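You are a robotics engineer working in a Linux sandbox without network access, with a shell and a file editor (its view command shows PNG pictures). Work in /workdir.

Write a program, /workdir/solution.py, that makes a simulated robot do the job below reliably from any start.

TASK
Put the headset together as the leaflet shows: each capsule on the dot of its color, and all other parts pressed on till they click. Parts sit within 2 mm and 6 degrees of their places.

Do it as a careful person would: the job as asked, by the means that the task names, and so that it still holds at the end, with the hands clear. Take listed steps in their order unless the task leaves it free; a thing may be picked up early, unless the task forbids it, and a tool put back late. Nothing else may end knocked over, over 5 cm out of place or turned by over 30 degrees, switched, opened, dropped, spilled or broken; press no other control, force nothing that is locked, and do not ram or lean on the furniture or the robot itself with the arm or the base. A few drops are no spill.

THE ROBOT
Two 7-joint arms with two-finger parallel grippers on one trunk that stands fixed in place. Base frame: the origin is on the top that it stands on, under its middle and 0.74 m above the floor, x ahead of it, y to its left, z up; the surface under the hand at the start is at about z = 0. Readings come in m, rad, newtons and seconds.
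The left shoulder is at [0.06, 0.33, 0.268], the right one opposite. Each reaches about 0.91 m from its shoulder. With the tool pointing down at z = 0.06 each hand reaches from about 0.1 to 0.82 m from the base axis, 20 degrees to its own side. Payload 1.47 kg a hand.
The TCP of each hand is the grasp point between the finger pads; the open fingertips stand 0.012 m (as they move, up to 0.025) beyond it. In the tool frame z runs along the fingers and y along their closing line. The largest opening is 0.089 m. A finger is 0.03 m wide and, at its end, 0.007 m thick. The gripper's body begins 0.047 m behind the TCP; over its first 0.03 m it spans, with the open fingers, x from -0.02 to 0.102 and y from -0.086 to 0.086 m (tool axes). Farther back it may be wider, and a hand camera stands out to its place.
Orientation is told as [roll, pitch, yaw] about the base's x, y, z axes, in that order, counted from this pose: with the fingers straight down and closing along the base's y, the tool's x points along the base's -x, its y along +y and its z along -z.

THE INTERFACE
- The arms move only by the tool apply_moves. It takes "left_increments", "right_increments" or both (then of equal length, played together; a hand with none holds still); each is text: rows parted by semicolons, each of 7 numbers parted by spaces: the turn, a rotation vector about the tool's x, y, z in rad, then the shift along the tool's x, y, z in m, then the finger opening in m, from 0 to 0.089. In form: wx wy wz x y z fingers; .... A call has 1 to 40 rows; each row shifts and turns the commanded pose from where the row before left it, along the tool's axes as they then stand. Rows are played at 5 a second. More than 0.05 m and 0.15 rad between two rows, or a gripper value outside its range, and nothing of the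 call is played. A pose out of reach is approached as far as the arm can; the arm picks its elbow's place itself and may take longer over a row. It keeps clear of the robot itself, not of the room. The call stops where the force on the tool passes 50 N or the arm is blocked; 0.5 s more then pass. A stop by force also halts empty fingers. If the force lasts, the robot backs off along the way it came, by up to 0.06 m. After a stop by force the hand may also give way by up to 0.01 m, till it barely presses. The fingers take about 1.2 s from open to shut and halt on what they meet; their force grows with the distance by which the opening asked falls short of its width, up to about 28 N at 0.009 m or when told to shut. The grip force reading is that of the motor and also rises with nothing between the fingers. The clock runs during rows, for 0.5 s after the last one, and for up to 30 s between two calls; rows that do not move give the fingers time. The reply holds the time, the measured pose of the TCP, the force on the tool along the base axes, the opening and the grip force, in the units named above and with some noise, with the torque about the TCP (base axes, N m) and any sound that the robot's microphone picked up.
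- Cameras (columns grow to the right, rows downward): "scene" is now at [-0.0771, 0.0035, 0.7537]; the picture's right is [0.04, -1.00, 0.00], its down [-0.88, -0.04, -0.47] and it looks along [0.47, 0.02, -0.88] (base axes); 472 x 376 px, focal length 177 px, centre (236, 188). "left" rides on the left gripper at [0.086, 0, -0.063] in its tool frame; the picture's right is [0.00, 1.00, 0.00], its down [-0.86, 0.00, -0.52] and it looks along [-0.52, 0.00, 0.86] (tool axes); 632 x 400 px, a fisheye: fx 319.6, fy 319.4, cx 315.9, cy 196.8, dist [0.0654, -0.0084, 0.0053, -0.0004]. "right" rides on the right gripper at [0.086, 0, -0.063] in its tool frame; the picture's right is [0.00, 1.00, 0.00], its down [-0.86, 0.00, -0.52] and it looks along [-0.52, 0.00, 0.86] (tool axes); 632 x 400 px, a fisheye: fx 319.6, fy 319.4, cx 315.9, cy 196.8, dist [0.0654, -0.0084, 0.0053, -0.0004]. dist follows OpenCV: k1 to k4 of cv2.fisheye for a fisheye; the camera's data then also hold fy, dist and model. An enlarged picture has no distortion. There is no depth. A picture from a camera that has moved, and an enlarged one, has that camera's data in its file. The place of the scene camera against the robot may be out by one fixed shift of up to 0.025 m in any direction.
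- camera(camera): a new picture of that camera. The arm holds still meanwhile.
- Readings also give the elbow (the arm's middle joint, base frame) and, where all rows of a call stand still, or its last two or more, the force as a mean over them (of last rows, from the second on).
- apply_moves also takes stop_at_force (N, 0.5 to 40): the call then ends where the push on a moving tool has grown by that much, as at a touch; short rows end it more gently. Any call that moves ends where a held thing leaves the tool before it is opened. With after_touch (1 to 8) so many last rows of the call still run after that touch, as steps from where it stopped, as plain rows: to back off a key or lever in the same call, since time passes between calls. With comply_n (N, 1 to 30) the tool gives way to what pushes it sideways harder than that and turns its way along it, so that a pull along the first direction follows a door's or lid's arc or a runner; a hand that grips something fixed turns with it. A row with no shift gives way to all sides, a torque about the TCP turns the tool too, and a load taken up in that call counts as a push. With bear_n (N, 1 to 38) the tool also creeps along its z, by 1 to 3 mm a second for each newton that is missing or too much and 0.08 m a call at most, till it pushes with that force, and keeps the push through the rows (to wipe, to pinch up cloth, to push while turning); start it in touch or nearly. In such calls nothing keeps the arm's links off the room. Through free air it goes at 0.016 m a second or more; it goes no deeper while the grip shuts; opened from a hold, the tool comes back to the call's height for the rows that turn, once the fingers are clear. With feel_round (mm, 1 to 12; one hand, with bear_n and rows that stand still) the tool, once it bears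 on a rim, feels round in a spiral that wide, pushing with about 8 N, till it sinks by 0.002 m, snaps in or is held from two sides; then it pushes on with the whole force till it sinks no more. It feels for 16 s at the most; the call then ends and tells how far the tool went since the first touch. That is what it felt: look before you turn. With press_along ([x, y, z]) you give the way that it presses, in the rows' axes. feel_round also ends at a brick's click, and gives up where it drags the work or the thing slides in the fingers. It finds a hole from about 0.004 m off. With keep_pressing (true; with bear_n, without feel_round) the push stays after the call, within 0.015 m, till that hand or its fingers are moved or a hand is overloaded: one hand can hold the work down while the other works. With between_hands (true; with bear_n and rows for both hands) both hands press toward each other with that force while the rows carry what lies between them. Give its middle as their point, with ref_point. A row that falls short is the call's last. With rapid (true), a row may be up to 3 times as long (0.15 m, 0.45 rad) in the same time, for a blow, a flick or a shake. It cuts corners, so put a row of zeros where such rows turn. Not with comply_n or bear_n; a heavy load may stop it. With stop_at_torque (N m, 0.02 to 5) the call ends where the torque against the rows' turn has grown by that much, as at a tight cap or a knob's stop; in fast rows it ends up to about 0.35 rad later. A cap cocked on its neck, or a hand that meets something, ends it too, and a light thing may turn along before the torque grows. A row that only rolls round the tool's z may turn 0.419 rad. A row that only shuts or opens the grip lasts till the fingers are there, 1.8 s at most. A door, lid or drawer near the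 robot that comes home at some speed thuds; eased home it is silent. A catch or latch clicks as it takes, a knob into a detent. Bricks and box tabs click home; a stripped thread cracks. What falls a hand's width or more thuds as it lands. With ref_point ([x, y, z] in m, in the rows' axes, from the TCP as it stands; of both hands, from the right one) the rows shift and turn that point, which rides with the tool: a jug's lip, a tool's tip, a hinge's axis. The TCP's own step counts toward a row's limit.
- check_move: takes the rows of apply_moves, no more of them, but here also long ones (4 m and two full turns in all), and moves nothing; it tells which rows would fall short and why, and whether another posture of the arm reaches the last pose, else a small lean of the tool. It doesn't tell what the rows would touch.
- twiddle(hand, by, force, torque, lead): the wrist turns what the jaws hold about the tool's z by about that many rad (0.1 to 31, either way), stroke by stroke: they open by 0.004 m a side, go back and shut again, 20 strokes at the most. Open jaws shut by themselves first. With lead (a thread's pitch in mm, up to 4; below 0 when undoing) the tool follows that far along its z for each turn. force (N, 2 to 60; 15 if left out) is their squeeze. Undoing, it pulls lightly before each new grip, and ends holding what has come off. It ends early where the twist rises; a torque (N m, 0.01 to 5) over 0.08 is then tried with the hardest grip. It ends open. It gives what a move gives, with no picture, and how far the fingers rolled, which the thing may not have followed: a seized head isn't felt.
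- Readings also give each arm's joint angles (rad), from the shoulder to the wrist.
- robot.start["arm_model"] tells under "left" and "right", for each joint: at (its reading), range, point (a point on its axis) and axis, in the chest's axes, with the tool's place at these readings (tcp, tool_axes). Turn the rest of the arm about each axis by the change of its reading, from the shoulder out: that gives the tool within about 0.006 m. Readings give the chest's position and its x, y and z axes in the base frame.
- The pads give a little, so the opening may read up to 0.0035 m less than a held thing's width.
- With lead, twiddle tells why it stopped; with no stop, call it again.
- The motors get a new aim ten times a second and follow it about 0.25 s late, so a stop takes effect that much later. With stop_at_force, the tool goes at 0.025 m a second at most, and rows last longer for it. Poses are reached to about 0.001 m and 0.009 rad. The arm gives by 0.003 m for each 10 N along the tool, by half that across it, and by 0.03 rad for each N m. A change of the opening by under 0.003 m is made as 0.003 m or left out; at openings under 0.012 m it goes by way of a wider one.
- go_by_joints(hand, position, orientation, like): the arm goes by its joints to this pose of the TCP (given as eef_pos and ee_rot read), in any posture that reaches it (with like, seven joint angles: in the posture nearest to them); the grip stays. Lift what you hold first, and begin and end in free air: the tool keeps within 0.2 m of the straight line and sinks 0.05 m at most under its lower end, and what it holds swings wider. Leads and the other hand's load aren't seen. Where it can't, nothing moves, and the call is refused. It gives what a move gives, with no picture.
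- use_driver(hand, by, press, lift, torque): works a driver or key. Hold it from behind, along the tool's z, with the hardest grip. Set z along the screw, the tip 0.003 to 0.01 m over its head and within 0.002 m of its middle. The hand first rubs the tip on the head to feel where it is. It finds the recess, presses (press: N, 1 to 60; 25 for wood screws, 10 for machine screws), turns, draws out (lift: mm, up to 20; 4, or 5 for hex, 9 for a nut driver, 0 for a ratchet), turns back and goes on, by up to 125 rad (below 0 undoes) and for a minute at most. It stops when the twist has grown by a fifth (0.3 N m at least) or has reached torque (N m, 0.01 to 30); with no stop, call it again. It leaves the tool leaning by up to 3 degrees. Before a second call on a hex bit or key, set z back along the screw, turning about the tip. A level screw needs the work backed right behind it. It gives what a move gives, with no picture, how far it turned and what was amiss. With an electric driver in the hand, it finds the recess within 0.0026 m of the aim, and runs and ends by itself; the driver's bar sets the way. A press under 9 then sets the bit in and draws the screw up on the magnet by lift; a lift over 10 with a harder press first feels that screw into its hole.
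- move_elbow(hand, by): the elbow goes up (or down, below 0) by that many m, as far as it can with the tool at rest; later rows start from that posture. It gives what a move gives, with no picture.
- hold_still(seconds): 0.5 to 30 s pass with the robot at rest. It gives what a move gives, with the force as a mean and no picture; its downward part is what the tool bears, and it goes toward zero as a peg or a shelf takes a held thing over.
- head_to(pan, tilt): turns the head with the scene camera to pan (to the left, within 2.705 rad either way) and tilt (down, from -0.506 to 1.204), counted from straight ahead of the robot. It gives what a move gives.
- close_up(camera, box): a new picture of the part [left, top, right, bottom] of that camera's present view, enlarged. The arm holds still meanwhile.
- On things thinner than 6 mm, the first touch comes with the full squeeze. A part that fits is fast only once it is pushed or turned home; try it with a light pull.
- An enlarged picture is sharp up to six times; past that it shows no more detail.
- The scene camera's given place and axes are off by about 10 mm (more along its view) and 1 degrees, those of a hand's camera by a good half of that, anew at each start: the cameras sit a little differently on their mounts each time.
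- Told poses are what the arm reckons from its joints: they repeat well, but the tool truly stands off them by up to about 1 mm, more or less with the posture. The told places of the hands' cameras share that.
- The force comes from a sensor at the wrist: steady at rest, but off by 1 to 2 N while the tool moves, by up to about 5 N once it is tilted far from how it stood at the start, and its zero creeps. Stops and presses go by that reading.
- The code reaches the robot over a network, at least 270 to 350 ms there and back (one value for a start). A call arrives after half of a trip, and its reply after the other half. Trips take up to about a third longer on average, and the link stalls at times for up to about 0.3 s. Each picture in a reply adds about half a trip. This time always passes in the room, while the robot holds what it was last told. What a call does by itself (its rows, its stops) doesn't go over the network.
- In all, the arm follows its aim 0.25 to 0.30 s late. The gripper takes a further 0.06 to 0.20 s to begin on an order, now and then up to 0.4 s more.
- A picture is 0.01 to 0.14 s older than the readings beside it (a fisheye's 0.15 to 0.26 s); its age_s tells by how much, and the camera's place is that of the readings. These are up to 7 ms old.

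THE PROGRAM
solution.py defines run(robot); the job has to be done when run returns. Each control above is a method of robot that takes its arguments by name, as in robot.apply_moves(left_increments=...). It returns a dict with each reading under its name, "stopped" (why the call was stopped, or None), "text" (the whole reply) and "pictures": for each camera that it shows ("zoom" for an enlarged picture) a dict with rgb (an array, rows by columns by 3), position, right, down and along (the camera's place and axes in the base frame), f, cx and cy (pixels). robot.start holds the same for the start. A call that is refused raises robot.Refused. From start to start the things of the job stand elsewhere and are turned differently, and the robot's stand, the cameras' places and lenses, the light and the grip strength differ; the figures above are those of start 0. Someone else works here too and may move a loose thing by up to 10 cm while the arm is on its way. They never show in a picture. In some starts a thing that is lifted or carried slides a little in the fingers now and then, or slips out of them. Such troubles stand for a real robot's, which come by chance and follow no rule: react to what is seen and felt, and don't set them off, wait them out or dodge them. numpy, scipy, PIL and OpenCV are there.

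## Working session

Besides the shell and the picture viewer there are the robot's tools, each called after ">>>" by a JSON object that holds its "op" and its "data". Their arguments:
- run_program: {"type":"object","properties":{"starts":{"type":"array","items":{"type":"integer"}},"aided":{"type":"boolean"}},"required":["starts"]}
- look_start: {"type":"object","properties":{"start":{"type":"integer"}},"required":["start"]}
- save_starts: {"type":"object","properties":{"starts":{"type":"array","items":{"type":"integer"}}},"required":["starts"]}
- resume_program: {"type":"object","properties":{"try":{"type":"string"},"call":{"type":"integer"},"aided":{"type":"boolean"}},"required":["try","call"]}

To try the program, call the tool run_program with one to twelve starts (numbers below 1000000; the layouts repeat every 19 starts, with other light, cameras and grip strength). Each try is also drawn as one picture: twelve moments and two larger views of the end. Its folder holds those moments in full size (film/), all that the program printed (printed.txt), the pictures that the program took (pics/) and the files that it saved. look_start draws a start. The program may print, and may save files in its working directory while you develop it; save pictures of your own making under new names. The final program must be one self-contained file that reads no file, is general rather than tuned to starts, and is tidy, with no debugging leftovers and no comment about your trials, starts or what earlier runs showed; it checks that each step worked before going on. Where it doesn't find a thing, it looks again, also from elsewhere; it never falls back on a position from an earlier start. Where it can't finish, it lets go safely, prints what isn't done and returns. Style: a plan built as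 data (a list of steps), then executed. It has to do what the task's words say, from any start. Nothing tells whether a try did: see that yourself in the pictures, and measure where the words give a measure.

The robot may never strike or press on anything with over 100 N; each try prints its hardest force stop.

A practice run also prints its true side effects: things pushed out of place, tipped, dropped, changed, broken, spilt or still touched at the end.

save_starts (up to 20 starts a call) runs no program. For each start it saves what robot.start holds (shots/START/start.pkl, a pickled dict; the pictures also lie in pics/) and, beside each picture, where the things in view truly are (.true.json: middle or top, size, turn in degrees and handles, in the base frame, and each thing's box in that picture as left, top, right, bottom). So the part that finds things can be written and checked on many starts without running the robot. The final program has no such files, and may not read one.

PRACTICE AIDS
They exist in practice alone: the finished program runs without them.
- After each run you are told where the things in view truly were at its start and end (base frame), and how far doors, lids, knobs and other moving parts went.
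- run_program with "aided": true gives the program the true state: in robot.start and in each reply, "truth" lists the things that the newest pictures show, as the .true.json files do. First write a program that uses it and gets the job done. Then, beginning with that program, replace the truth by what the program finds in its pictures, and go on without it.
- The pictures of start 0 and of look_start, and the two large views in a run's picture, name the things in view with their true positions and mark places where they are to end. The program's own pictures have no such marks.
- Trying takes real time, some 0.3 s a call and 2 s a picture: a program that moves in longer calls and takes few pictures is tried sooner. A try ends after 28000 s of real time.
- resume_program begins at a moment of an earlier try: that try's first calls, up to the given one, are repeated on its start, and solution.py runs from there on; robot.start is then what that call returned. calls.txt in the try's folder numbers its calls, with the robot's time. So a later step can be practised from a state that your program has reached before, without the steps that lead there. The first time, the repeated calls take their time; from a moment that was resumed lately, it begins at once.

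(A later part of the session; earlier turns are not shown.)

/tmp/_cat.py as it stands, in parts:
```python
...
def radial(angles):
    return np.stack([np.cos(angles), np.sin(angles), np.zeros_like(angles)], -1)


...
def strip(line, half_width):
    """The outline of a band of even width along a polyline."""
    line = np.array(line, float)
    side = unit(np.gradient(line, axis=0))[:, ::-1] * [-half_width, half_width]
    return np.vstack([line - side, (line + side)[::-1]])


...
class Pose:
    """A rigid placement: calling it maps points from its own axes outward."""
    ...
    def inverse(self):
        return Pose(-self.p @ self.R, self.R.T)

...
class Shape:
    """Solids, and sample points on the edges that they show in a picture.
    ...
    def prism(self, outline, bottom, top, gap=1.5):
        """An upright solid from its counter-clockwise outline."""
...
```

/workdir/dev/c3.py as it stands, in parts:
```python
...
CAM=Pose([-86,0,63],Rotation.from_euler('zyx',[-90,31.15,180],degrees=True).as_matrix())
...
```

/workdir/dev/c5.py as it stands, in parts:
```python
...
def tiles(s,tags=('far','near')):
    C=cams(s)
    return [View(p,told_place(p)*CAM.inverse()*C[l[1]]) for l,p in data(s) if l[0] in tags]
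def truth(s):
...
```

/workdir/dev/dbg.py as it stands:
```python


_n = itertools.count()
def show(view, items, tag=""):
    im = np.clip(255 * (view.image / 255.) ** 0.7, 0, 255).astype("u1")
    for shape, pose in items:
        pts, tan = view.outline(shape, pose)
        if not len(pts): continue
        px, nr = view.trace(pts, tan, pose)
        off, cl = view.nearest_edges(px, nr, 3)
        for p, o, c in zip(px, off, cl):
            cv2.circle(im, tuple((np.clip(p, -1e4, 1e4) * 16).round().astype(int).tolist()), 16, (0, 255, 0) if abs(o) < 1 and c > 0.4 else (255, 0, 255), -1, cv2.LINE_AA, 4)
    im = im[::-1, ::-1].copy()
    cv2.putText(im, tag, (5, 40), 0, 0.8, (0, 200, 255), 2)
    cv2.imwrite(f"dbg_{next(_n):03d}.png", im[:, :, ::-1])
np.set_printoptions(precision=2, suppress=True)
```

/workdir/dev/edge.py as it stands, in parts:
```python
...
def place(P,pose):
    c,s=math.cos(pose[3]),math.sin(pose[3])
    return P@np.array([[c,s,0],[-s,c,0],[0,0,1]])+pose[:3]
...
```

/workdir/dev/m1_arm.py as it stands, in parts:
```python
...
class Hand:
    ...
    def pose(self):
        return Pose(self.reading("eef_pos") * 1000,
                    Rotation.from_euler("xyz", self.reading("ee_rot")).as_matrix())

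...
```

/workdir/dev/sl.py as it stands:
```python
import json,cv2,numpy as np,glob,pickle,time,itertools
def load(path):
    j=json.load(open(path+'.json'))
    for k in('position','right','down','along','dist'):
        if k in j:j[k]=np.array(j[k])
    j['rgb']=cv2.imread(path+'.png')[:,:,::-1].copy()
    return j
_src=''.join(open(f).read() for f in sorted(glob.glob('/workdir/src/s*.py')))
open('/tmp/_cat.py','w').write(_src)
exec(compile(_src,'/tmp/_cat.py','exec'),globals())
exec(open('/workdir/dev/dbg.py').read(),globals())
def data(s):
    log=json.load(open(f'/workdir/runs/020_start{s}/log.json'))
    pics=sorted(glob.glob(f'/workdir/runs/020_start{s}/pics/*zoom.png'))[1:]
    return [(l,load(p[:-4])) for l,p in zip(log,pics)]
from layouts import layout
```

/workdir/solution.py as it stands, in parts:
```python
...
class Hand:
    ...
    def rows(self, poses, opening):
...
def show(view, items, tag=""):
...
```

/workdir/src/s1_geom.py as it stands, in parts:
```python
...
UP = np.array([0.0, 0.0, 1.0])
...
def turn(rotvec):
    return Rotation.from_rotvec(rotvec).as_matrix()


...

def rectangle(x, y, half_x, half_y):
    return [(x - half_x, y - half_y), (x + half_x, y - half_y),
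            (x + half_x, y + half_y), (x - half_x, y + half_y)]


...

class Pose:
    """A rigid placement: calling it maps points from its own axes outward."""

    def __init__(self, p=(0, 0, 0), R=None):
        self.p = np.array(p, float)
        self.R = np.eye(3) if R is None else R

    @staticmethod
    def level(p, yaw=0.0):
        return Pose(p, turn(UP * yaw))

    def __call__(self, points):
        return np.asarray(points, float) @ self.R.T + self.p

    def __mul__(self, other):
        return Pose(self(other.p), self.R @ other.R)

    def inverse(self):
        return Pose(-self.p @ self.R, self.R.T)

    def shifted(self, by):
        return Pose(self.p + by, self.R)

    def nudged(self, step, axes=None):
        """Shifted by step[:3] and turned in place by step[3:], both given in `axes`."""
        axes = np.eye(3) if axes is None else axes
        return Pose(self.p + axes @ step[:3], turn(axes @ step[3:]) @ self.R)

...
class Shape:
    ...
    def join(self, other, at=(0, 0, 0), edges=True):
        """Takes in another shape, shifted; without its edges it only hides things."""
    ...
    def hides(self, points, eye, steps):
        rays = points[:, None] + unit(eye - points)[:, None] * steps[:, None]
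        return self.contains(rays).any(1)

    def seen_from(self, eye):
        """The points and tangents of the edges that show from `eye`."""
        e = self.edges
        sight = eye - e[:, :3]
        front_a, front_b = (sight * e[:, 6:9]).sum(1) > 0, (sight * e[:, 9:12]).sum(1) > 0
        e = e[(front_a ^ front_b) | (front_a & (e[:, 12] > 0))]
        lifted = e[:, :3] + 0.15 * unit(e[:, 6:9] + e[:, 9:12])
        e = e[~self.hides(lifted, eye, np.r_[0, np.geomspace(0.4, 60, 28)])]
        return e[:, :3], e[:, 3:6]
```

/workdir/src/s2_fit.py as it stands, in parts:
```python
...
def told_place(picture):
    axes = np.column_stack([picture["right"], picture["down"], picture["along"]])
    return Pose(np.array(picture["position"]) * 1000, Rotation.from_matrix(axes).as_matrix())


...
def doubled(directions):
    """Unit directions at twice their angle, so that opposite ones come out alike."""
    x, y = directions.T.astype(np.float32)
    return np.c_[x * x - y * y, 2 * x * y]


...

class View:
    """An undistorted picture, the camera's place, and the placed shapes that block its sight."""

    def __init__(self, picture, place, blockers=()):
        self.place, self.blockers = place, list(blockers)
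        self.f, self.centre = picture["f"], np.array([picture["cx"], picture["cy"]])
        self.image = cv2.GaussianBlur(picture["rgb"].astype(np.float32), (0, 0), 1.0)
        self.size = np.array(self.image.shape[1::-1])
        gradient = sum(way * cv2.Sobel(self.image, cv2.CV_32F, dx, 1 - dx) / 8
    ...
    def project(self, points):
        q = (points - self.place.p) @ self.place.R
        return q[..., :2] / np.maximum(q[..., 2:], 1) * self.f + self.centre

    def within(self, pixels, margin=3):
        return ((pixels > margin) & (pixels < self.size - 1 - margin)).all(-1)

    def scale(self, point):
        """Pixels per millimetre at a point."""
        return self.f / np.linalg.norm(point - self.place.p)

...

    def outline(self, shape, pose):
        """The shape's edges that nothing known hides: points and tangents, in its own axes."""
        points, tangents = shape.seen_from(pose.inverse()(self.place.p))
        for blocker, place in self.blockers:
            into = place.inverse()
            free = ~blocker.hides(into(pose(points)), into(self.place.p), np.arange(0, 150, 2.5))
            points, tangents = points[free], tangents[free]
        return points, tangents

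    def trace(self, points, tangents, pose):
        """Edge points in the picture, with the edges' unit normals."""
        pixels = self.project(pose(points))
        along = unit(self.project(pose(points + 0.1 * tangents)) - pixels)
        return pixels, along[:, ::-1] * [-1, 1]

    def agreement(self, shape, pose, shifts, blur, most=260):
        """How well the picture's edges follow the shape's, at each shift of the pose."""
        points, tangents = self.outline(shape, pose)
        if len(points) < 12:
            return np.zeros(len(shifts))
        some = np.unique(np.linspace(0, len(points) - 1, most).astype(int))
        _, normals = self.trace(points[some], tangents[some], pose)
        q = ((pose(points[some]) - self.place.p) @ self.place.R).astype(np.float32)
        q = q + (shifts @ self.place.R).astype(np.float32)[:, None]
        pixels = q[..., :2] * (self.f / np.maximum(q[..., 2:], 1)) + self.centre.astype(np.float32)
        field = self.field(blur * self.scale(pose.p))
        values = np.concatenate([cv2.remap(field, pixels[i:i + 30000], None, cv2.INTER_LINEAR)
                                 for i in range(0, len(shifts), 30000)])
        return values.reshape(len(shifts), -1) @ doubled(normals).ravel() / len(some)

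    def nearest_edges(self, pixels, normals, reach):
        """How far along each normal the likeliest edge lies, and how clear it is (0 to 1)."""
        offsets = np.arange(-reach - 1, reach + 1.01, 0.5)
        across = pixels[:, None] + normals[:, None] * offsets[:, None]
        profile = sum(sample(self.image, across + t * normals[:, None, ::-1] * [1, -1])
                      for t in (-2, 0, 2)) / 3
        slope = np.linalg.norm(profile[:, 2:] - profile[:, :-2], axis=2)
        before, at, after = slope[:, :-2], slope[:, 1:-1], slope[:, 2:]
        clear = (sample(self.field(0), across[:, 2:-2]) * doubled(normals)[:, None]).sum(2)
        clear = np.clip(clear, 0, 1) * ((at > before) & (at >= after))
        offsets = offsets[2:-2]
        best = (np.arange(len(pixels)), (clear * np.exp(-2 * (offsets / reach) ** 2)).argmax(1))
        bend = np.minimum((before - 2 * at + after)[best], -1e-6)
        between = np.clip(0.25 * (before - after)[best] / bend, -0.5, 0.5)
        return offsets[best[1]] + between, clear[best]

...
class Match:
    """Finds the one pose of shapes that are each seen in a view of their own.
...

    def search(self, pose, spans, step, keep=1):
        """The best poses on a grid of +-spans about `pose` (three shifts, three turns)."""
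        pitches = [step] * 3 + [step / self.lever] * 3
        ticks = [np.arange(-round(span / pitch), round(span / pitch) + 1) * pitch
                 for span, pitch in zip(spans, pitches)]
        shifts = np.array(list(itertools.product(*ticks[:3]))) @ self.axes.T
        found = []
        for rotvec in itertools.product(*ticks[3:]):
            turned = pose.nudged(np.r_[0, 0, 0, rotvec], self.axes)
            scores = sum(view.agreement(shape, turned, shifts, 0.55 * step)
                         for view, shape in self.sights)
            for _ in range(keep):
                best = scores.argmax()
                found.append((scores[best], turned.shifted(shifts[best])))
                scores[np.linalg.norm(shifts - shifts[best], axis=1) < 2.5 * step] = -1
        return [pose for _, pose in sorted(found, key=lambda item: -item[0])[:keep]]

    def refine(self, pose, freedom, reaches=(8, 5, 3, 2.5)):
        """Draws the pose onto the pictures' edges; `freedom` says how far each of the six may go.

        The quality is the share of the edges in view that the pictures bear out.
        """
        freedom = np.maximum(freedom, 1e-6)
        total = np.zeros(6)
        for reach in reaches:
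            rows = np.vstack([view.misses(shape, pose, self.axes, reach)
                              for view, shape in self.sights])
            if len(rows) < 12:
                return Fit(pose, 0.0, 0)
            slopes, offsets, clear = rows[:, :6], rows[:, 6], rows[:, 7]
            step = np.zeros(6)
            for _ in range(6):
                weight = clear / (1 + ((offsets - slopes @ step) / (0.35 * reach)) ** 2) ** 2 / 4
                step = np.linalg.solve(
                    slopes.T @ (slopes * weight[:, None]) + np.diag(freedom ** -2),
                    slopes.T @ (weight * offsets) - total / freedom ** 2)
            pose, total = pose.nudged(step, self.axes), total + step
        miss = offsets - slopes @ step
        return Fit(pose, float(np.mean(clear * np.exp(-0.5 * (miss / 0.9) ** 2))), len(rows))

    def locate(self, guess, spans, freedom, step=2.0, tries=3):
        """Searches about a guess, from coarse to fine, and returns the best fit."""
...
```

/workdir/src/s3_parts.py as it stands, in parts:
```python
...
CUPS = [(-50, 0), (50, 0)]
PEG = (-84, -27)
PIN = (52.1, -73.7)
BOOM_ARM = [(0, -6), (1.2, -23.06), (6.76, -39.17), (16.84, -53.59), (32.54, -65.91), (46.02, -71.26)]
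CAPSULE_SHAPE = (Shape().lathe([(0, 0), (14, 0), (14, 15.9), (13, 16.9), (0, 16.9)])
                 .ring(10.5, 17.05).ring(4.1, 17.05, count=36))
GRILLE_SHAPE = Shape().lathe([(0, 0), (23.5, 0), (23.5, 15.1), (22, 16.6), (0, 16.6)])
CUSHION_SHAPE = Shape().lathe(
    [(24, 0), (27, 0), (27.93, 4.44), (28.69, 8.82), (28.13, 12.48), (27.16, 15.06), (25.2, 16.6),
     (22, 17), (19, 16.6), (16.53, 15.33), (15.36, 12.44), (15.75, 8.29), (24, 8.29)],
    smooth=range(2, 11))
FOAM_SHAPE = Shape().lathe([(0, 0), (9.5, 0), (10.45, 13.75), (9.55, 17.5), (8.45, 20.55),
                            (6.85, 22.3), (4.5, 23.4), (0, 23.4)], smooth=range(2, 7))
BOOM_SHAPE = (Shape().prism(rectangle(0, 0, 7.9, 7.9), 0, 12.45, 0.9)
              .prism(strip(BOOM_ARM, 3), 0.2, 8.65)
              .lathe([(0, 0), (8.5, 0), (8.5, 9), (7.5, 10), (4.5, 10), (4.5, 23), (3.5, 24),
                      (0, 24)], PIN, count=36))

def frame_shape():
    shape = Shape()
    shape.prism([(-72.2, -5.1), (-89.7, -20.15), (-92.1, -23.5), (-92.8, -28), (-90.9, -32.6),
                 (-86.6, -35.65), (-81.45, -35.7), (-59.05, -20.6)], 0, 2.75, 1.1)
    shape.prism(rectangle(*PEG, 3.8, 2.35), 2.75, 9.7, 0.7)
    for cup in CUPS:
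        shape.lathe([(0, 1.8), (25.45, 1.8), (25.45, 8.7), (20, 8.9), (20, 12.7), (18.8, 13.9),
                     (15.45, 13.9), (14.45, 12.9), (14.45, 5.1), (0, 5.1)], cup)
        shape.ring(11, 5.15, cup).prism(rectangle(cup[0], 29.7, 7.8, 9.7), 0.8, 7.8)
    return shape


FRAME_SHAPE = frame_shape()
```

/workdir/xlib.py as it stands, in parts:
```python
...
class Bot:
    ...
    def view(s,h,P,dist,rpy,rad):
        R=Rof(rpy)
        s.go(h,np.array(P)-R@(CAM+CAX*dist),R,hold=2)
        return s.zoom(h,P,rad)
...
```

View /tmp/a.png

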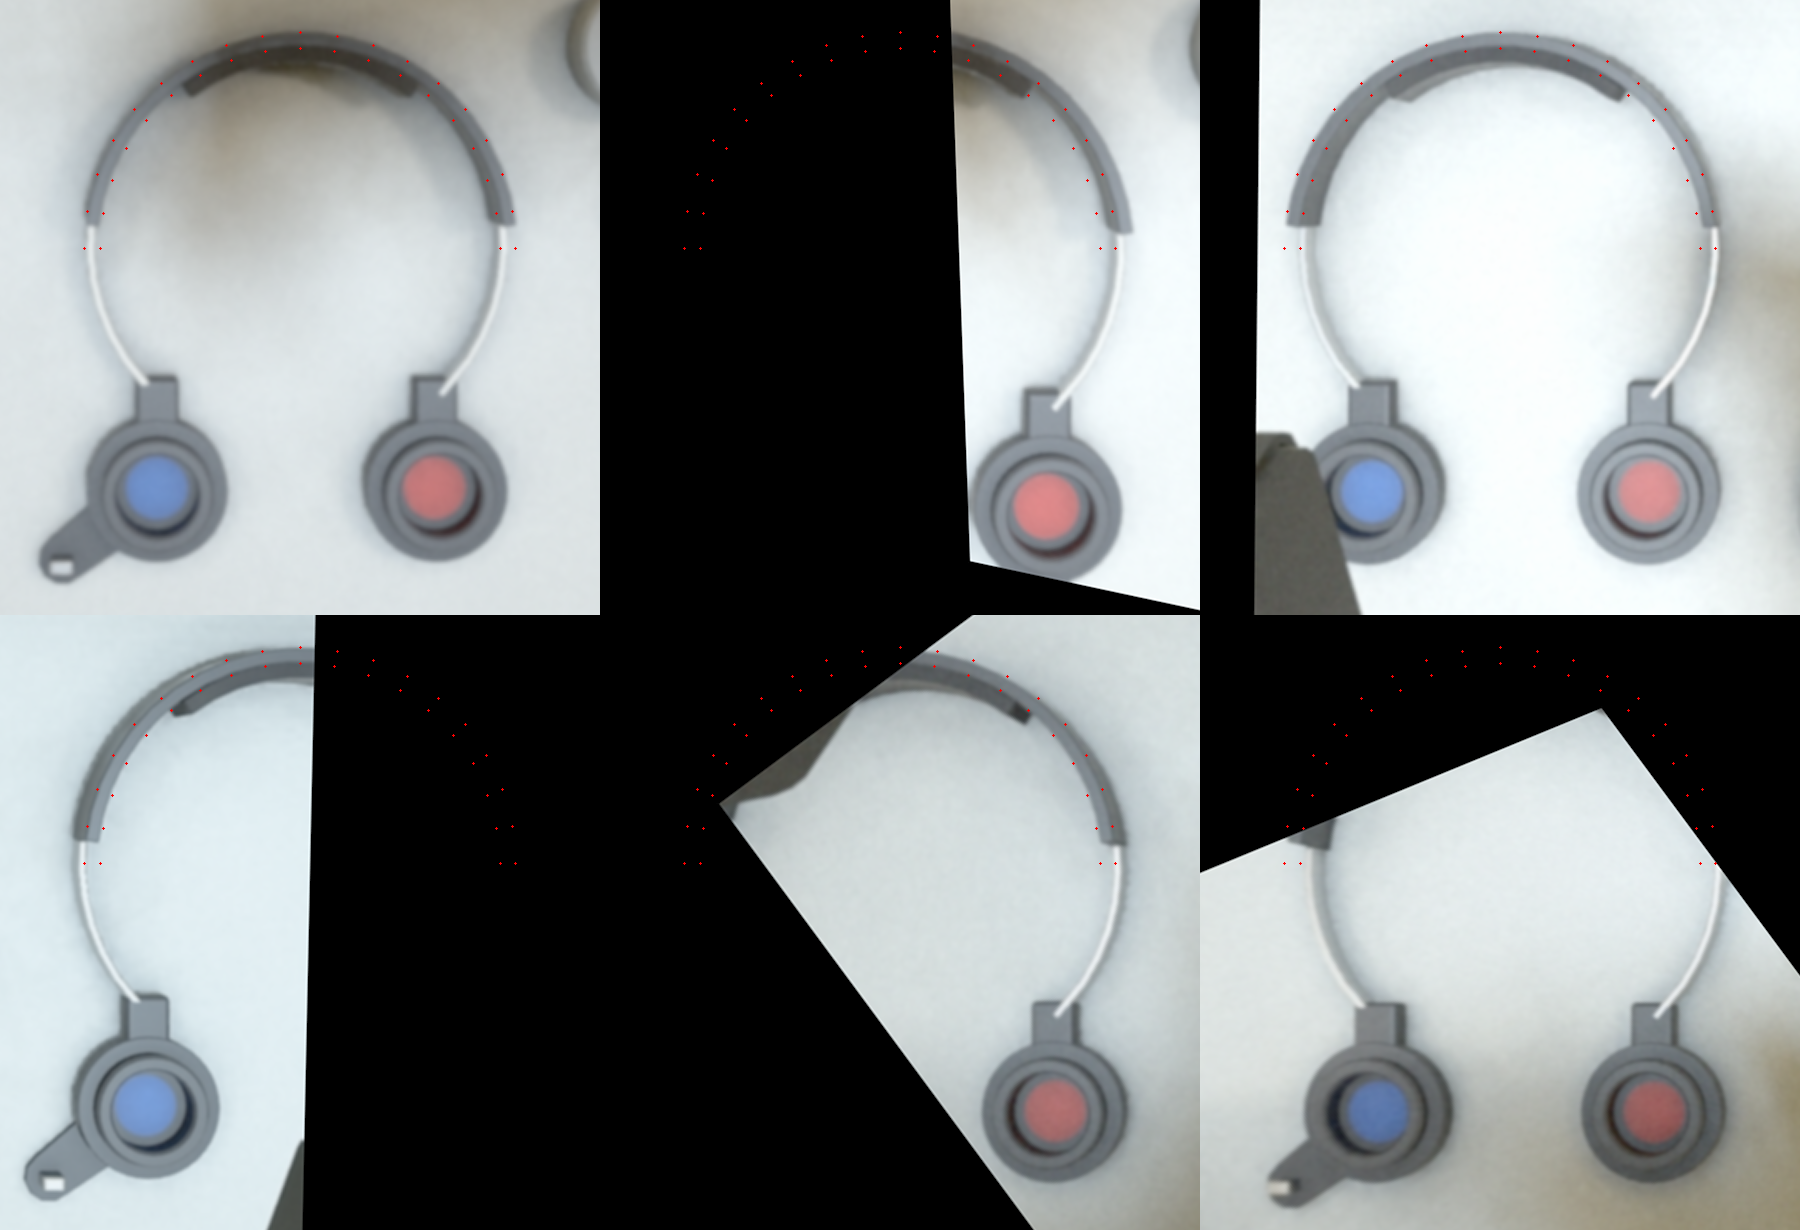

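```bash
cd /workdir/src; python3 - <<'E'
s=open('s3_parts.py').read()
s=s.replace('''def frame_shape():
    shape = Shape()
''','''def on_band(first, last, count, radius=73.0):
    """Points along the band between two angles (degrees)."""
    return radial(np.radians(np.linspace(first, last, count)))[:, :2] * radius + [0, 88]


def frame_shape():
    shape = Shape().prism(strip(on_band(6, 174, 15), 2.5), 0, 18, 4)
    shape.prism(strip(on_band(52, 128, 7, 67.8), 2.7), 3, 15, 4)
''')
open('s3_parts.py','w').write(s)
E
cd ../dev; cat > c6.py <<'E'
from c5 import *
K={'frame':(FRAME_SHAPE,80,7),'boom':(BOOM_SHAPE,45,4),'capsule':(CAPSULE_SHAPE,0,3),'grille':(GRILLE_SHAPE,0,3),'cushion':(CUSHION_SHAPE,0,3),'foam':(FOAM_SHAPE,0,3)}
def ground(v,px):
    r=v.place.R@[*((np.array(px)-v.centre)/v.f),1]; return v.place.p-r*v.place.p[2]/r[2]
import sys
for s in map(int,sys.argv[1:]):
    T=truth(s)
    for k,v in enumerate(tiles(s)):
        c=ground(v,v.size/2); line=f'{s} {k}: '
        vis=[n[:9] for n,p in T if v.within(v.project(p.p),25)]
        print(s,k,'in view',vis)
        for name,(sh,lever,step) in K.items():
            t=time.time(); m=Match((v,sh),lever=lever or 20); r=np.pi*(lever>0)
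            C=m.search(Pose(c),[260,260,0,0,0,r],step,keep=4); t1=time.time()-t
            F=[m.locate(p,[step,step,0,0,0,(lever>0)*step/m.lever],[3,3,0,0,0,.05*(lever>0)],step=step/2,tries=1) for p in C]
            out=[]
            for f in F:
                n,p=min(T,key=lambda t:np.linalg.norm(t[1].p-f.pose.p)); d=np.linalg.norm(p.p-f.pose.p)
                good=name in n and d<6
                if f.quality>0.38 or good: out.append(f"{'OK' if good else n.split()[-1]+'@'+str(int(d))}:{f.quality:.2f}/{f.count}")
            if out: print('     ',name,*out,f'({t1:.1f} {time.time()-t:.1f}s)')
E
python3 c6.py 117 0
```

```text
117 0 in view ['ear cushi', 'foam wind']
      grille cushion@8:0.41/188 cushion@2:0.45/190 (0.4 0.4s)
      cushion OK:0.55/154 OK:0.54/154 OK:0.34/154 OK:0.38/154 (0.4 0.4s)
      foam OK:0.67/98 cushion@8:0.43/90 OK:0.56/98 (0.2 0.3s)
117 1 in view ['foam wind']
      foam OK:0.64/98 OK:0.26/98 (0.2 0.2s)
117 2 in view ['headset f', 'foam wind', 'headset l']
      frame OK:0.62/1585 OK:0.62/1585 OK:0.62/1585 OK:0.56/1349 (7.7 8.3s)
      capsule frame@51:0.54/308 frame@45:0.45/308 (0.6 0.7s)
      grille frame@49:0.43/197 frame@48:0.41/196 frame@44:0.38/197 (0.5 0.6s)
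      cushion frame@49:0.49/174 frame@51:0.46/170 (0.3 0.4s)
      foam frame@52:0.52/98 frame@48:0.44/98 OK:0.74/98 (0.2 0.2s)
117 3 in view ['blue spea', 'ear cushi', 'speaker g', 'foam wind']
      capsule OK:0.80/308 frame@46:0.43/308 (0.5 0.6s)
      grille cushion@7:0.42/198 OK:0.67/196 cushion@3:0.40/198 (0.3 0.3s)
      cushion OK:0.75/172 frame@49:0.56/135 OK:0.75/172 (0.3 0.3s)
      foam capsule@1:0.63/98 OK:0.81/98 (0.1 0.2s)
117 4 in view []
117 5 in view []
117 6 in view ['headset f', 'speaker g', 'microphon', 'headset l']
      frame OK:0.75/1329 OK:0.74/1329 OK:0.74/1329 OK:0.54/1589 (8.0 8.7s)
      capsule frame@50:0.54/308 frame@46:0.53/308 frame@49:0.39/308 (0.5 0.5s)
      grille frame@45:0.44/197 frame@47:0.48/197 frame@49:0.52/197 frame@53:0.48/197 (0.4 0.5s)
      cushion frame@50:0.51/170 frame@45:0.40/174 frame@47:0.40/170 (0.2 0.3s)
      foam frame@50:0.51/98 frame@48:0.47/98 frame@48:0.47/98 (0.1 0.1s)
117 7 in view ['red speak', 'ear cushi', 'microphon']
      frame frame@81:0.52/650 frame@77:0.54/627 (6.6 7.0s)
      capsule OK:0.81/308 frame@49:0.38/266 (0.5 0.5s)
      grille cushion@5:0.40/178 frame@50:0.41/149 (0.3 0.3s)
      cushion OK:0.76/152 frame@45:0.47/108 frame@49:0.62/115 (0.2 0.3s)
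      foam capsule@1:0.51/98 frame@47:0.62/98 capsule@1:0.46/98 (0.1 0.2s)
0 0 in view ['speaker g']
      grille OK:0.77/197 OK:0.39/197 OK:0.48/197 (0.3 0.4s)
0 1 in view ['ear cushi']
      grille cushion@4:0.42/198 cushion@5:0.41/198 (0.4 0.4s)
      cushion OK:0.75/170 OK:0.37/170 (0.3 0.4s)
      foam cushion@6:0.38/98 (0.2 0.2s)
0 2 in view ['headset f', 'speaker g', 'speaker g', 'foam wind', 'headset l']
      frame OK:0.61/1559 OK:0.61/1559 OK:0.61/1559 OK:0.57/1374 (7.7 8.4s)
      capsule frame@51:0.57/307 frame@46:0.47/309 frame@49:0.43/307 (0.5 0.5s)
      grille frame@53:0.50/196 frame@46:0.45/196 frame@54:0.44/195 OK:0.69/196 (0.3 0.3s)
      cushion frame@51:0.39/170 frame@51:0.39/166 (0.2 0.3s)
      foam frame@50:0.81/94 frame@51:0.44/98 OK:0.86/94 (0.1 0.1s)
0 3 in view ['headset f', 'blue spea', 'speaker g', 'ear cushi']
      frame OK:0.77/1070 OK:0.77/1070 OK:0.53/1503 OK:0.53/1503 (6.1 6.7s)
      capsule OK:0.83/308 frame@51:0.55/308 frame@45:0.46/308 frame@49:0.43/308 (0.6 0.7s)
      grille frame@53:0.45/195 frame@46:0.42/195 cushion@5:0.40/198 (0.4 0.4s)
      cushion OK:0.78/170 frame@48:0.38/160 frame@51:0.41/166 frame@51:0.51/126 (0.3 0.4s)
      foam frame@51:0.79/94 capsule@3:0.49/98 frame@46:0.59/98 capsule@0:0.43/98 (0.2 0.2s)
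0 4 in view ['microphon']
      boom OK:0.58/435 OK:0.58/435 OK:0.51/438 OK:0.40/466 (17.9 18.0s)
0 5 in view []
0 6 in view ['ear cushi', 'microphon', 'headset l']
      frame OK:0.72/887 OK:0.73/887 OK:0.51/895 OK:0.73/887 (7.2 7.9s)
      boom OK:0.69/505 OK:0.69/505 (19.9 20.1s)
      capsule frame@52:0.52/308 frame@49:0.38/308 (0.8 0.9s)
      grille frame@50:0.49/197 (0.3 0.4s)
      cushion OK:0.87/160 OK:0.54/160 OK:0.48/160 (0.3 0.4s)
      foam frame@49:0.56/98 cushion@6:0.42/94 (0.1 0.2s)
0 7 in view ['red speak', 'ear cushi']
      frame cushion@94:0.39/1334 cushion@94:0.39/1334 OK:0.79/726 (7.0 8.0s)
      capsule OK:0.85/308 frame@53:0.48/308 (0.6 0.7s)
      grille frame@52:0.44/196 (0.4 0.4s)
      cushion OK:0.83/154 frame@47:0.49/165 OK:0.42/154 (0.3 0.4s)
      foam capsule@2:0.60/98 frame@50:0.52/98 capsule@1:0.62/98 cushion@6:0.44/90 (0.2 0.2s)
```

```bash
cd /workdir/dev; cat x9.py | head -60; grep -n "def press" -A14 x3.py x7.py | head -50; python3 - <<'E'
from c5 import *
for l,p in data(115):
    if l[1]=='left':
        H=Pose(l[3],Rotation.from_euler('xyz',l[4]).as_matrix()); T=told_place(p)*CAM.inverse(); print(l[0],H.p.round(),T.p-H.p)
E
tail -5 ../runs/019_start0/printed.txt | cut -c1-250
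```

```text
FOAM = Shape().lathe([(0, 0), (9.5, 0), (10.45, 13.75), (9.55, 17.5), (8.45, 20.55), (6.85, 22.3), (4.5, 23.4), (0, 23.4)], smooth=range(2, 7))
def squashed(shape, f):
    s = Shape().join(shape)
    s.edges = s.edges * [1, f, 1, 1, f, 1, 1, 1 / f, 1, 1, 1 / f, 1, 1]
    s.solids = []
    return s
def ball(p, r): return np.array(p) + r * np.vstack([np.eye(3), -np.eye(3)])

import sys
def run(robot):
    h = Hand(robot, "left")
    h.asked = 10
    h.mount = Pose([2.84, -1.16, 13.52], turn(np.array([0.55, -0.82, -0.13]) * 0.01))
    B = Pose.level([300.2, 86.6, 2.8], np.radians(-85.64))
    held = Pose([1.4, -0.4, -29.65])
    def measure(held):
        g = h.pose * held
        v = h.look(ball(g([0, 0, 12]), 22))
        g = h.pose * held
        S = squashed(FOAM, 0.7)
        f = locate(v, S, g, [2, 0, 0, 0, 0, 0], [5, 1, 0.1, 0.003, 0.003, 0], 10, h.pose.R, step=1, tries=1)
        now = h.pose.inverse() * f.pose
        print("held", h.opening, held.p, "->", now.p, Rotation.from_matrix(now.R).as_euler("zyx", degrees=True), f.quality, f.count); show(v, [(S, f.pose)], "held")
        return now
    pin = B([52.1, -73.7, 10])
    for off, wiggle in (((0, 0), 0), ((0.8, 0), 0), ((-0.8, 0), 0), ((0, 0.8), 0), ((0, 0), 1)):
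        h.move(Pose.level(pin + [10, 0, 75], 0))
        h.move(Pose.level(pin + [10, 0, 75], 0))
        v = h.look(ball(pin + UP * 5, 30), [(FOAM, h.pose * held)])
        f = locate(v, BOOM, B, [3, 3, 0, 0, 0, 0], [5, 5, 0.1, 0, 0, 0.02], 50)
        print("boom", f.pose.p, f.pose.yaw, f.quality); show(v, [(BOOM, f.pose)], "pin")
        held = measure(held)
        pin = f.pose([52.1, -73.7, 10])
        goal = Pose.level(pin - held.p + [*off, 0], 0)
        bias = np.zeros(3)
        for _ in range(4):
            h.move(goal.shifted(bias + UP * 28), goal.shifted(bias + UP * 16), stride=4)
            e = (h.pose.p - goal.p) * [1, 1, 0]
            if np.linalg.norm(e) < 0.3: break
            bias = bias - e
        for k in range(18):
            if wiggle: h.play([Pose.level(h.aim.p - UP * 0.5 * (i + 1), a) for i, a in enumerate((0.1, -0.04, -0.1))] + [Pose.level(h.aim.p - UP * 1.5, 0)])
            else: h.play([h.aim.shifted(-UP * 1.5)] * 2)
            z = ((h.pose * held).p - pin)
            print("  foam", z, h.reading("ft_force"), file=sys.stderr)
            if "heard" in h.reply or h.reading("ft_force")[2] > (6 if z[2] > 6 else 14) or (z[2] < 4 and not wiggle): break
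        h.look(ball(pin + UP * 12, 25))
        if "heard" in h.reply: break
finger [430. 599. 329.] [ 0.66  1.71 -0.79]
finger [430. 599. 329.] [ 0.66  1.71 -0.89]
finger [430. 599. 329.] [ 0.66  1.71 -0.79]
far [400. 509. 330.] [ 0.86  0.57 -0.42]
near [330. 509. 329.] [ 0.94  0.69 -0.95]
far [400. 199. 330.] [ 0.98  0.58 -0.02]
near [330. 199. 331.] [ 0.87  0.77 -1.14]
cal [288. 233. 130.] [ 0.61  0.17 -1.3 ]
cal [288. 233.  55.] [ 0.71  0.08 -1.09]
cal [288. 233.  55.] [-0.07  2.28 -1.04]
cal [277. 205.  75.] [-0.19  2.28 -1.04]
cal [288. 233.  56.] [-1.24 -0.92 -1.06]
cal [282. 220.  91.] [-1.52 -0.81 -1.04]
  top [-0.4   0.17 21.86]
  445.8 left p[229.9  29.2  57.9] err[-0.7  0.1  1.3] tilt0.004 F[-1.2  0.1  5. ] T[0.06 0.02 0.02] w0.0 g22.6  heard: snap ('heard', 'snap')
  top [-0.7   0.07 20.66]
  446.9 left p[228.3  29.6  92.7] err[-0.3 -0.3  0.2] tilt0.002 F[-0.3 -0.4  0.2] T[ 0.06 -0.04  0.  ] w0.0 g23.0 
  448.7 left p[228.4  29.6  92.6] err[-0.2 -0.3  0.1] tilt0.003 F[-0.3 -0.3  0. ] T[ 0.04 -0.04  0.  ] w40.2 g0.0 
```

```bash
cd /workdir; grep -n "stop_at_force" dev/x*.py | cut -c1-220; grep -h "stop_at_force" runs/007*/printed.txt runs/008*/printed.txt runs/014*/printed.txt | cut -c1-330 | head -12; grep -h -i -B1 "snap" runs/008*/printed.txt | cut -c1-260 | head; grep -h -i "left the tool" runs/0*/printed.txt | cut -c1-400 | head -3
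```

```text
dev/x1.py:49:    h.move(goal.shifted(-UP * 2), stride=1.5, stop_at_force=4)
dev/x1.py:66:    h.move(goal.shifted(-UP * 2), stride=1.5, stop_at_force=4)
dev/x2.py:58:        h.move(goal.shifted(-UP * 2), stride=1.5, stop_at_force=4)
dev/x3.py:57:        h.move(goal.shifted(-UP * 2), stride=1.5, stop_at_force=4)
dev/x3.py:92:    h.move(goal.shifted(-UP * 3), stride=1.5, stop_at_force=4)
dev/x3.py:96:    h.move(Pose.level([*f.pose.p[:2], 36 + fingertips(36) - 16], 0), stride=1.5, stop_at_force=22)
dev/x5.py:38:        h.move(goal.shifted(bias - UP * 2), stride=0.8, stop_at_force=3)
dev/x5.py:51:    h.move(goal.shifted(bias - UP * 2), stride=0.8, stop_at_force=3)
  23.3 left p[332.2 -41.3  40.5] err[-0.  -0.1  1.8] tilt0.003 F[0.2 0.1 0.6] T[-0.01  0.03  0.01] w28.1 g28.1 {'stop_at_force': 4} stopped in row 10 (left hand): the force on the tool changed by as much as was asked; the commanded pose now lies on the row's line, as far along as the tool got
  55.1 left p[328.3 -40.2  33.3] err[0.6 0.2 0.6] tilt0.003 F[0.2 0.  0.1] T[0.   0.03 0.  ] w45.2 g25.6 {'stop_at_force': 4}
  19.8 left p[332.1 -41.3  40.1] err[-0.   0.1  1.7] tilt0.004 F[ 0.3 -0.1  0.7] T[-0.01  0.04  0.  ] w28.1 g28.2 {'stop_at_force': 4} stopped in row 10 (left hand): the force on the tool changed by as much as was asked; the commanded pose now lies on the row's line, as far along as the tool got
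  40.6 left p[331.3  58.8  39.7] err[ 0.1 -0.1  1.4] tilt0.006 F[-0.1  0.4  2.5] T[-0.02  0.01  0.  ] w27.7 g27.4 {'stop_at_force': 4}
  79.5 left p[335.5 -43.9  38. ] err[ 1.8 -1.3  7.9] tilt0.007 F[-2.7  3.6 17.3] T[0.11 0.09 0.05] w45.6 g27.4 
  81.1 left p[335.6 -43.9  37.2] err[ 1.9 -1.3  8.1] tilt0.011 F[-1.7  3.4 16.3] T[0.12 0.01 0.05] w45.6 g26.9  heard: snap ('heard', 'snap')
--
  133.2 left p[332.8  56.   38.3] err[ 2.  -1.9  8.4] tilt0.007 F[-3.7  4.3 18.8] T[0.08 0.13 0.01] w46.8 g26.9 
  134.7 left p[332.6  56.4  37.3] err[ 1.8 -1.5  8.4] tilt0.008 F[-2.3  4.8 18.7] T[0.12 0.09 0.  ] w46.8 g27.0  heard: snap ('heard', 'snap')
--
  246.6 left p[333.3 -45.   60.9] err[ 0.  -1.7  7.5] tilt0.003 F[-2.3  3.6 16.6] T[0.19 0.12 0.02] w37.1 g3.1 
  248.1 left p[333.1 -44.6  60.4] err[-0.2 -1.3  8. ] tilt0.004 F[-2.9  3.1 17. ] T[0.21 0.09 0.02] w36.7 g2.7  heard: snap ('heard', 'snap')
  264.6 left p[331.2 -43.8  95. ] err[-1.6 -0.5 -0.3] tilt0.003 F[0.  0.  0.1] T[0.   0.01 0.  ] w35.9 g0.0  stopped in row 2 (left hand): the held thing left the tool; the commanded pose is now the measured one
  387.5 left p[ 374.1 -192.3   29.4] err[0.3 0.8 0. ] tilt0.006 F[-0.1  0.   0.4] T[ 0.   -0.02  0.01] w23.0 g1.4  stopped in row 1 (left hand): the held thing left the tool; the commanded pose is now the measured one
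```

```bash
cd /workdir
python3 - <<'E'
import pickle
for s in (0,1,12,11,5):
    d=pickle.load(open(f'shots/{s}/start.pkl','rb'))
    for side in('left','right'):
        m=d['arm_model'][side]; print(s,side,m['axis'][6],m['point'][0],d[side+'_joint angles'][6],m['range'][6],m['range'][0],d[side+'_eef_pos'])
print(d.keys())
E
cd src; python3 - <<'E'
s=open('s1_geom.py').read()
s=s.replace('''    def __call__(self, points):''','''    @staticmethod
    def leaning(p, yaw, lean):
        return Pose(p, turn(UP * yaw) @ turn([0, lean, 0]))

    def __call__(self, points):''')
s=s.replace('''    def seen_from(self, eye):
        """The points and tangents of the edges that show from `eye`."""''','''    def around(self, centre, radius):
        """The part near `centre`, which becomes its origin."""
        shape = Shape().join(self, -np.array(centre, float))
        shape.edges = shape.edges[np.hypot(*shape.edges[:, :2].T) < radius]
        return shape

    def seen_from(self, eye, most=2000):
        """The points and tangents of the edges that show from `eye`."""''')
s=s.replace('''        e = e[(front_a ^ front_b) | (front_a & (e[:, 12] > 0))]
''','''        e = thinned(e[(front_a ^ front_b) | (front_a & (e[:, 12] > 0))], most)
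''')
s=s.replace('''def rectangle(''','''def thinned(rows, most):
    """At most so many of the rows, evenly picked, with the last one among them."""
    return [rows[i] for i in np.linspace(len(rows) - 1, 0, most).round().astype(int)[::-1]] \\
        if len(rows) > most else rows


def rectangle(''')
s=s.replace('''    return [rows[i] for i in np.linspace(len(rows) - 1, 0, most).round().astype(int)[::-1]] \\
        if len(rows) > most else rows
''','''    return rows[np.linspace(0, len(rows) - 1, min(most, len(rows))).round().astype(int)]
''').replace("evenly picked, with the last one among them.","evenly picked from the first to the last.")
s=s.replace('''class Pose:''','''def post_gap(points, posts):
    """How far each point is from the nearest upright post (x, y, radius, top)."""
    gap = np.full(points.shape[:-1], np.inf)
    x, y, z = np.moveaxis(points, -1, 0)
    for post_x, post_y, radius, top in posts:
        gap = np.minimum(gap, np.maximum(np.hypot(x - post_x, y - post_y) - radius, z - top))
    return gap


class Pose:''')
open('s1_geom.py','w').write(s)

s=open('s2_fit.py').read()
a=s.index("    def outline("); b=s.index("    def trace(")
s=s[:a]+'''    def on_table(self, pixels):
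        """The points of the table's plane that the pixels show."""
        flat = (pixels - self.centre) / self.f
        rays = np.concatenate([flat, np.ones_like(flat[..., :1])], -1) @ self.place.R.T
        return self.place.p + rays * self.place.p[2] / np.maximum(-rays[..., 2:], 1e-3)

    def blank(self, gap, height):
        """Drops the edges wherever the line of sight meets a solid that `gap` tells of."""
        pixels = np.dstack(np.meshgrid(*(np.arange(2, n, 4) for n in self.size)))
        free = in_sight(self.place.p, self.on_table(pixels), gap, height).astype(np.float32)
        self._fields = {0: self._fields[0] * cv2.resize(free, tuple(self.size.tolist()))[..., None]}

    def outline(self, shape, pose, most=2000):
        """The shape's edges that nothing known hides: points and tangents, in its own axes."""
        points, tangents = shape.seen_from(pose.inverse()(self.place.p), most)
        for blocker, place in self.blockers:
            into = place.inverse()
            free = ~blocker.hides(into(pose(points)), into(self.place.p), np.arange(0, 150, 2.5))
            points, tangents = points[free], tangents[free]
        return points, tangents

'''+s[b:]
a=s.index("    def agreement("); b=s.index("    def nearest_edges(")
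s=s[:a]+'''    def agreement(self, points, tangents, pose, shifts, blur):
        """How well the picture's edges follow an outline, at each shift of its pose."""
        if len(points) < 12:
            return np.zeros(len(shifts))
        _, normals = self.trace(points, tangents, pose)
        q = ((pose(points) - self.place.p) @ self.place.R).astype(np.float32)
        q = q + (shifts @ self.place.R).astype(np.float32)[:, None]
        pixels = q[..., :2] * (self.f / np.maximum(q[..., 2:], 1)) + self.centre.astype(np.float32)
        field = self.field(blur * self.scale(pose.p))
        values = np.concatenate([cv2.remap(field, pixels[i:i + 30000], None, cv2.INTER_LINEAR)
                                 for i in range(0, len(shifts), 30000)])
        return values.reshape(len(shifts), -1) @ doubled(normals).ravel() / len(points)

'''+s[b:]
s=s.replace('''class View:''','''def in_sight(eye, spots, gap, height):
    """Whether the lines from spots on the table to the eye stay clear of solids so high."""
    shares = np.linspace(0, min(1, height / eye[2]), 4 if height < 50 else 10)
    return np.all([gap(spots + share * (eye - spots)) > 3 for share in shares], axis=0)


class View:''')
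a=s.index("    def search("); b=s.index("    def refine(")
s=s[:a]+'''    def scores(self, pose, shifts, blur):
        """The likeliest of the shifts, and how well the pictures agree with each."""
        outlines = [(view, *view.outline(shape, pose, 300)) for view, shape in self.sights]
        for most in (48, 300)[len(shifts) < 600:]:
            scores = sum(view.agreement(thinned(points, most), thinned(tangents, most), pose,
                                        shifts, blur) for view, points, tangents in outlines)
            best = np.argsort(-scores)[:600]
            shifts, scores = shifts[best], scores[best]
        return shifts, scores

    def search(self, pose, spans, step, keep=1):
        """The best poses on a grid of +-spans about `pose` (three shifts, three turns)."""
        pitches = [step] * 3 + [step / self.lever] * 3
        ticks = [np.arange(-round(span / pitch), round(span / pitch) + 1) * pitch
                 for span, pitch in zip(spans, pitches)]
        grid = np.array(list(itertools.product(*ticks[:3]))) @ self.axes.T
        found = []
        for rotvec in itertools.product(*ticks[3:]):
            turned = pose.nudged(np.r_[0, 0, 0, rotvec], self.axes)
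            shifts, scores = self.scores(turned, grid, 0.55 * step)
            for _ in range(keep):
                best = scores.argmax()
                found.append((scores[best], turned.shifted(shifts[best])))
                scores[np.linalg.norm(shifts - shifts[best], axis=1) < 2.5 * step] = -1
        return [pose for _, pose in sorted(found, key=lambda item: -item[0])[:keep]]

'''+s[b:]
open('s2_fit.py','w').write(s)

s=open('s3_parts.py').read()
s=s[:s.index("FRAME_SHAPE = frame_shape()")]+'''def posts_along(line, count, radius, top):
    line = np.array(line, float)
    at = np.linspace(0, len(line) - 1, count)
    xs, ys = (np.interp(at, np.arange(len(line)), values) for values in line.T)
    return [(x, y, radius, top) for x, y in zip(xs, ys)]


# A way to grip a thing: the middle of the pads (x, y, height of the fingertips), the hand's
# yaws (None for any), the thing's width there, and the opening to ask for.
Hold = namedtuple("Hold", "at yaws width squeeze")
# How a part goes on: the height of its underside when it is home, the height from which it is
# lowered straight, where the fingertips press, how wide apart, and with which forces in turn.
Mounting = namedtuple("Mounting", "home lead press_at press_opening forces")
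# `patch` lies where the thing has its colour; `posts` fill the room that it takes up.
# `lever` is about half its length, or 0 if it is round. It is mounted in its first hold.
Kind = namedtuple("Kind", "name shape colour patch posts lever holds mounting")

ACROSS = (-np.pi / 2, np.pi / 2)
FIRM = (24, 32, 38)


def capsule(colour):
    return Kind(f"{colour} capsule", CAPSULE_SHAPE, colour, circle(12.2, 16.9), [(0, 0, 14, 17)], 0,
                [Hold((0, 0, 10), None, 28, 16)], Mounting(5.1, 12, None, None, ()))


BLUE_CAPSULE, RED_CAPSULE = capsule("blue"), capsule("red")
GRILLE = Kind("grille", GRILLE_SHAPE, "grey", circle(19, 16.6), [(0, 0, 23.5, 16.7)], 0,
              [Hold((0, 0, 6), None, 47, 35)], Mounting(9.0, 9, (0, 0, 16.6), 20, FIRM))
CUSHION = Kind("cushion", CUSHION_SHAPE, "black", circle(22, 17), [(0, 0, 28.7, 17)], 0,
               [Hold((0, 0, 5), None, 57.4, 54.5)], Mounting(19.0, 10, (0, 0, 17), 36, FIRM))
BOOM = Kind("boom", BOOM_SHAPE, None, None,
            [(0, 0, 9.5, 12.5), (*PIN, 8.5, 10), (*PIN, 4.5, 24), *posts_along(BOOM_ARM, 16, 3.3, 8.7)],
            45, [Hold((0, -17, 2), ACROSS, 15.8, 4), Hold((*PIN, 2), None, 17, 5)],
            Mounting(2.8, 10, (0, -8, 12.45), 0, FIRM))
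FOAM = Kind("foam", FOAM_SHAPE, "orange", circle(4, 23.4), [(0, 0, 10.5, 23.5)], 0,
            [Hold((0, 0, 4), None, 20.9, 19.5)], Mounting(12.8, 17, (0, 0, 23.4), 0, (9, 16, 24)))
FRAME = Kind("frame", frame_shape(), None, None,
             [(*PEG, 9, 10), (-73, -17, 11, 3), *posts_along(on_band(-45, 225, 19), 48, 4, 18),
              *posts_along(on_band(52, 128, 7, 68), 12, 4, 15),
              *((x, y, radius, 14) for x, _ in CUPS for y, radius in ((0, 25.5), (30, 12)))],
             80, [Hold((*on_band(angle, angle, 1, radius)[0], 3), np.radians(angle) + np.array(ACROSS),
                       width, 0)
                  for angle, radius, width in ((90, 69.5, 12), (28, 72, 7), (152, 72, 7))], None)


def colour_name(colour, table):
    """What a colour is called, judged against the table's colour close by."""
    red, green, blue = colour / table
    if min(red, green, blue) > 0.55 * max(red, green, blue) or max(red, green, blue) < 0.2:
        return "black" if green < 0.42 else "grey"
    if blue > red:
        return "blue"
    return "red" if green - blue < 0.18 * (red - blue) else "orange"


class Thing:
    """A thing on the table; its pose is None while it has yet to be found."""

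    def __init__(self, kind):
        self.kind, self.shape, self.own_posts = kind, kind.shape, np.array(kind.posts, float)
        self.pose = None

    def posts(self, pose=None):
        tops = (pose or self.pose)(np.c_[self.own_posts[:, :2], self.own_posts[:, 3]])
        return np.c_[tops[:, :2], self.own_posts[:, 2], tops[:, 2]]

    def match(self, view, axes=np.eye(3)):
        return Match((view, self.shape), lever=self.kind.lever or 20, axes=axes)


'''
open('s3_parts.py','w').write(s)
s=open('s1_geom.py').read()
s=s.replace('''def rectangle(''','''def circle(radius, height, count=16):
    return radial(np.arange(count) * 2 * np.pi / count) * radius + UP * height


def rectangle(''')
open('s1_geom.py','w').write(s)
E
```

```text
0 left [-0.0002, -0.0001, 1.0] [0.06, 0.33, 0.0] -2.702 [-3.05433, 3.05433] [-3.05433, 3.05433] [0.4206, 0.1936, 0.2661]
0 right [0.0004, 0.0, -1.0] [0.06, -0.33, 0.0] -2.459 [-3.05433, 3.05433] [-3.05433, 3.05433] [0.435, -0.1578, 0.2509]
1 left [0.0024, 0.0009, 1.0] [0.06, 0.33, 0.0] 2.482 [-3.05433, 3.05433] [-3.05433, 3.05433] [0.3968, 0.5334, 0.3258]
1 right [-0.0016, 0.0001, -1.0] [0.06, -0.33, 0.0] -2.272 [-3.05433, 3.05433] [-3.05433, 3.05433] [0.3876, 0.0575, 0.2979]
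12 left [-0.0023, 0.0035, 1.0] [0.06, 0.33, 0.0] 2.358 [-3.05433, 3.05433] [-3.05433, 3.05433] [0.2925, 0.4394, 0.2637]
12 right [0.0, 0.001, -1.0] [0.06, -0.33, 0.0] -2.423 [-3.05433, 3.05433] [-3.05433, 3.05433] [0.4627, 0.0091, 0.2996]
11 left [-0.0002, 0.0, 1.0] [0.06, 0.33, 0.0] 2.241 [-3.05433, 3.05433] [-3.05433, 3.05433] [0.2822, 0.6633, 0.2584]
11 right [0.0004, 0.0002, -1.0] [0.06, -0.33, 0.0] -2.421 [-3.05433, 3.05433] [-3.05433, 3.05433] [0.3901, -0.0348, 0.3274]
5 left [-0.0002, 0.0001, 1.0] [0.06, 0.33, 0.0] -2.405 [-3.05433, 3.05433] [-3.05433, 3.05433] [0.462, -0.0191, 0.2415]
5 right [0.0015, -0.0021, -1.0] [0.06, -0.33, 0.0] 2.564 [-3.05433, 3.05433] [-3.05433, 3.05433] [0.4378, -0.4703, 0.3375]
dict_keys(['stopped', 'text', 'clock', 'left_eef_pos', 'left_ee_rot', 'left_ft_force', 'left_torque', 'left_width', 'left_gripper_force', 'left_joint angles', 'left_elbow', 'right_eef_pos', 'right_ee_rot', 'right_ft_force', 'right_torque', 'right_width', 'right_gripper_force', 'right_joint angles', 'right_elbow', 'chest position', 'chest axes', 'head pan, tilt', 'pictures', 'arm_model'])
```

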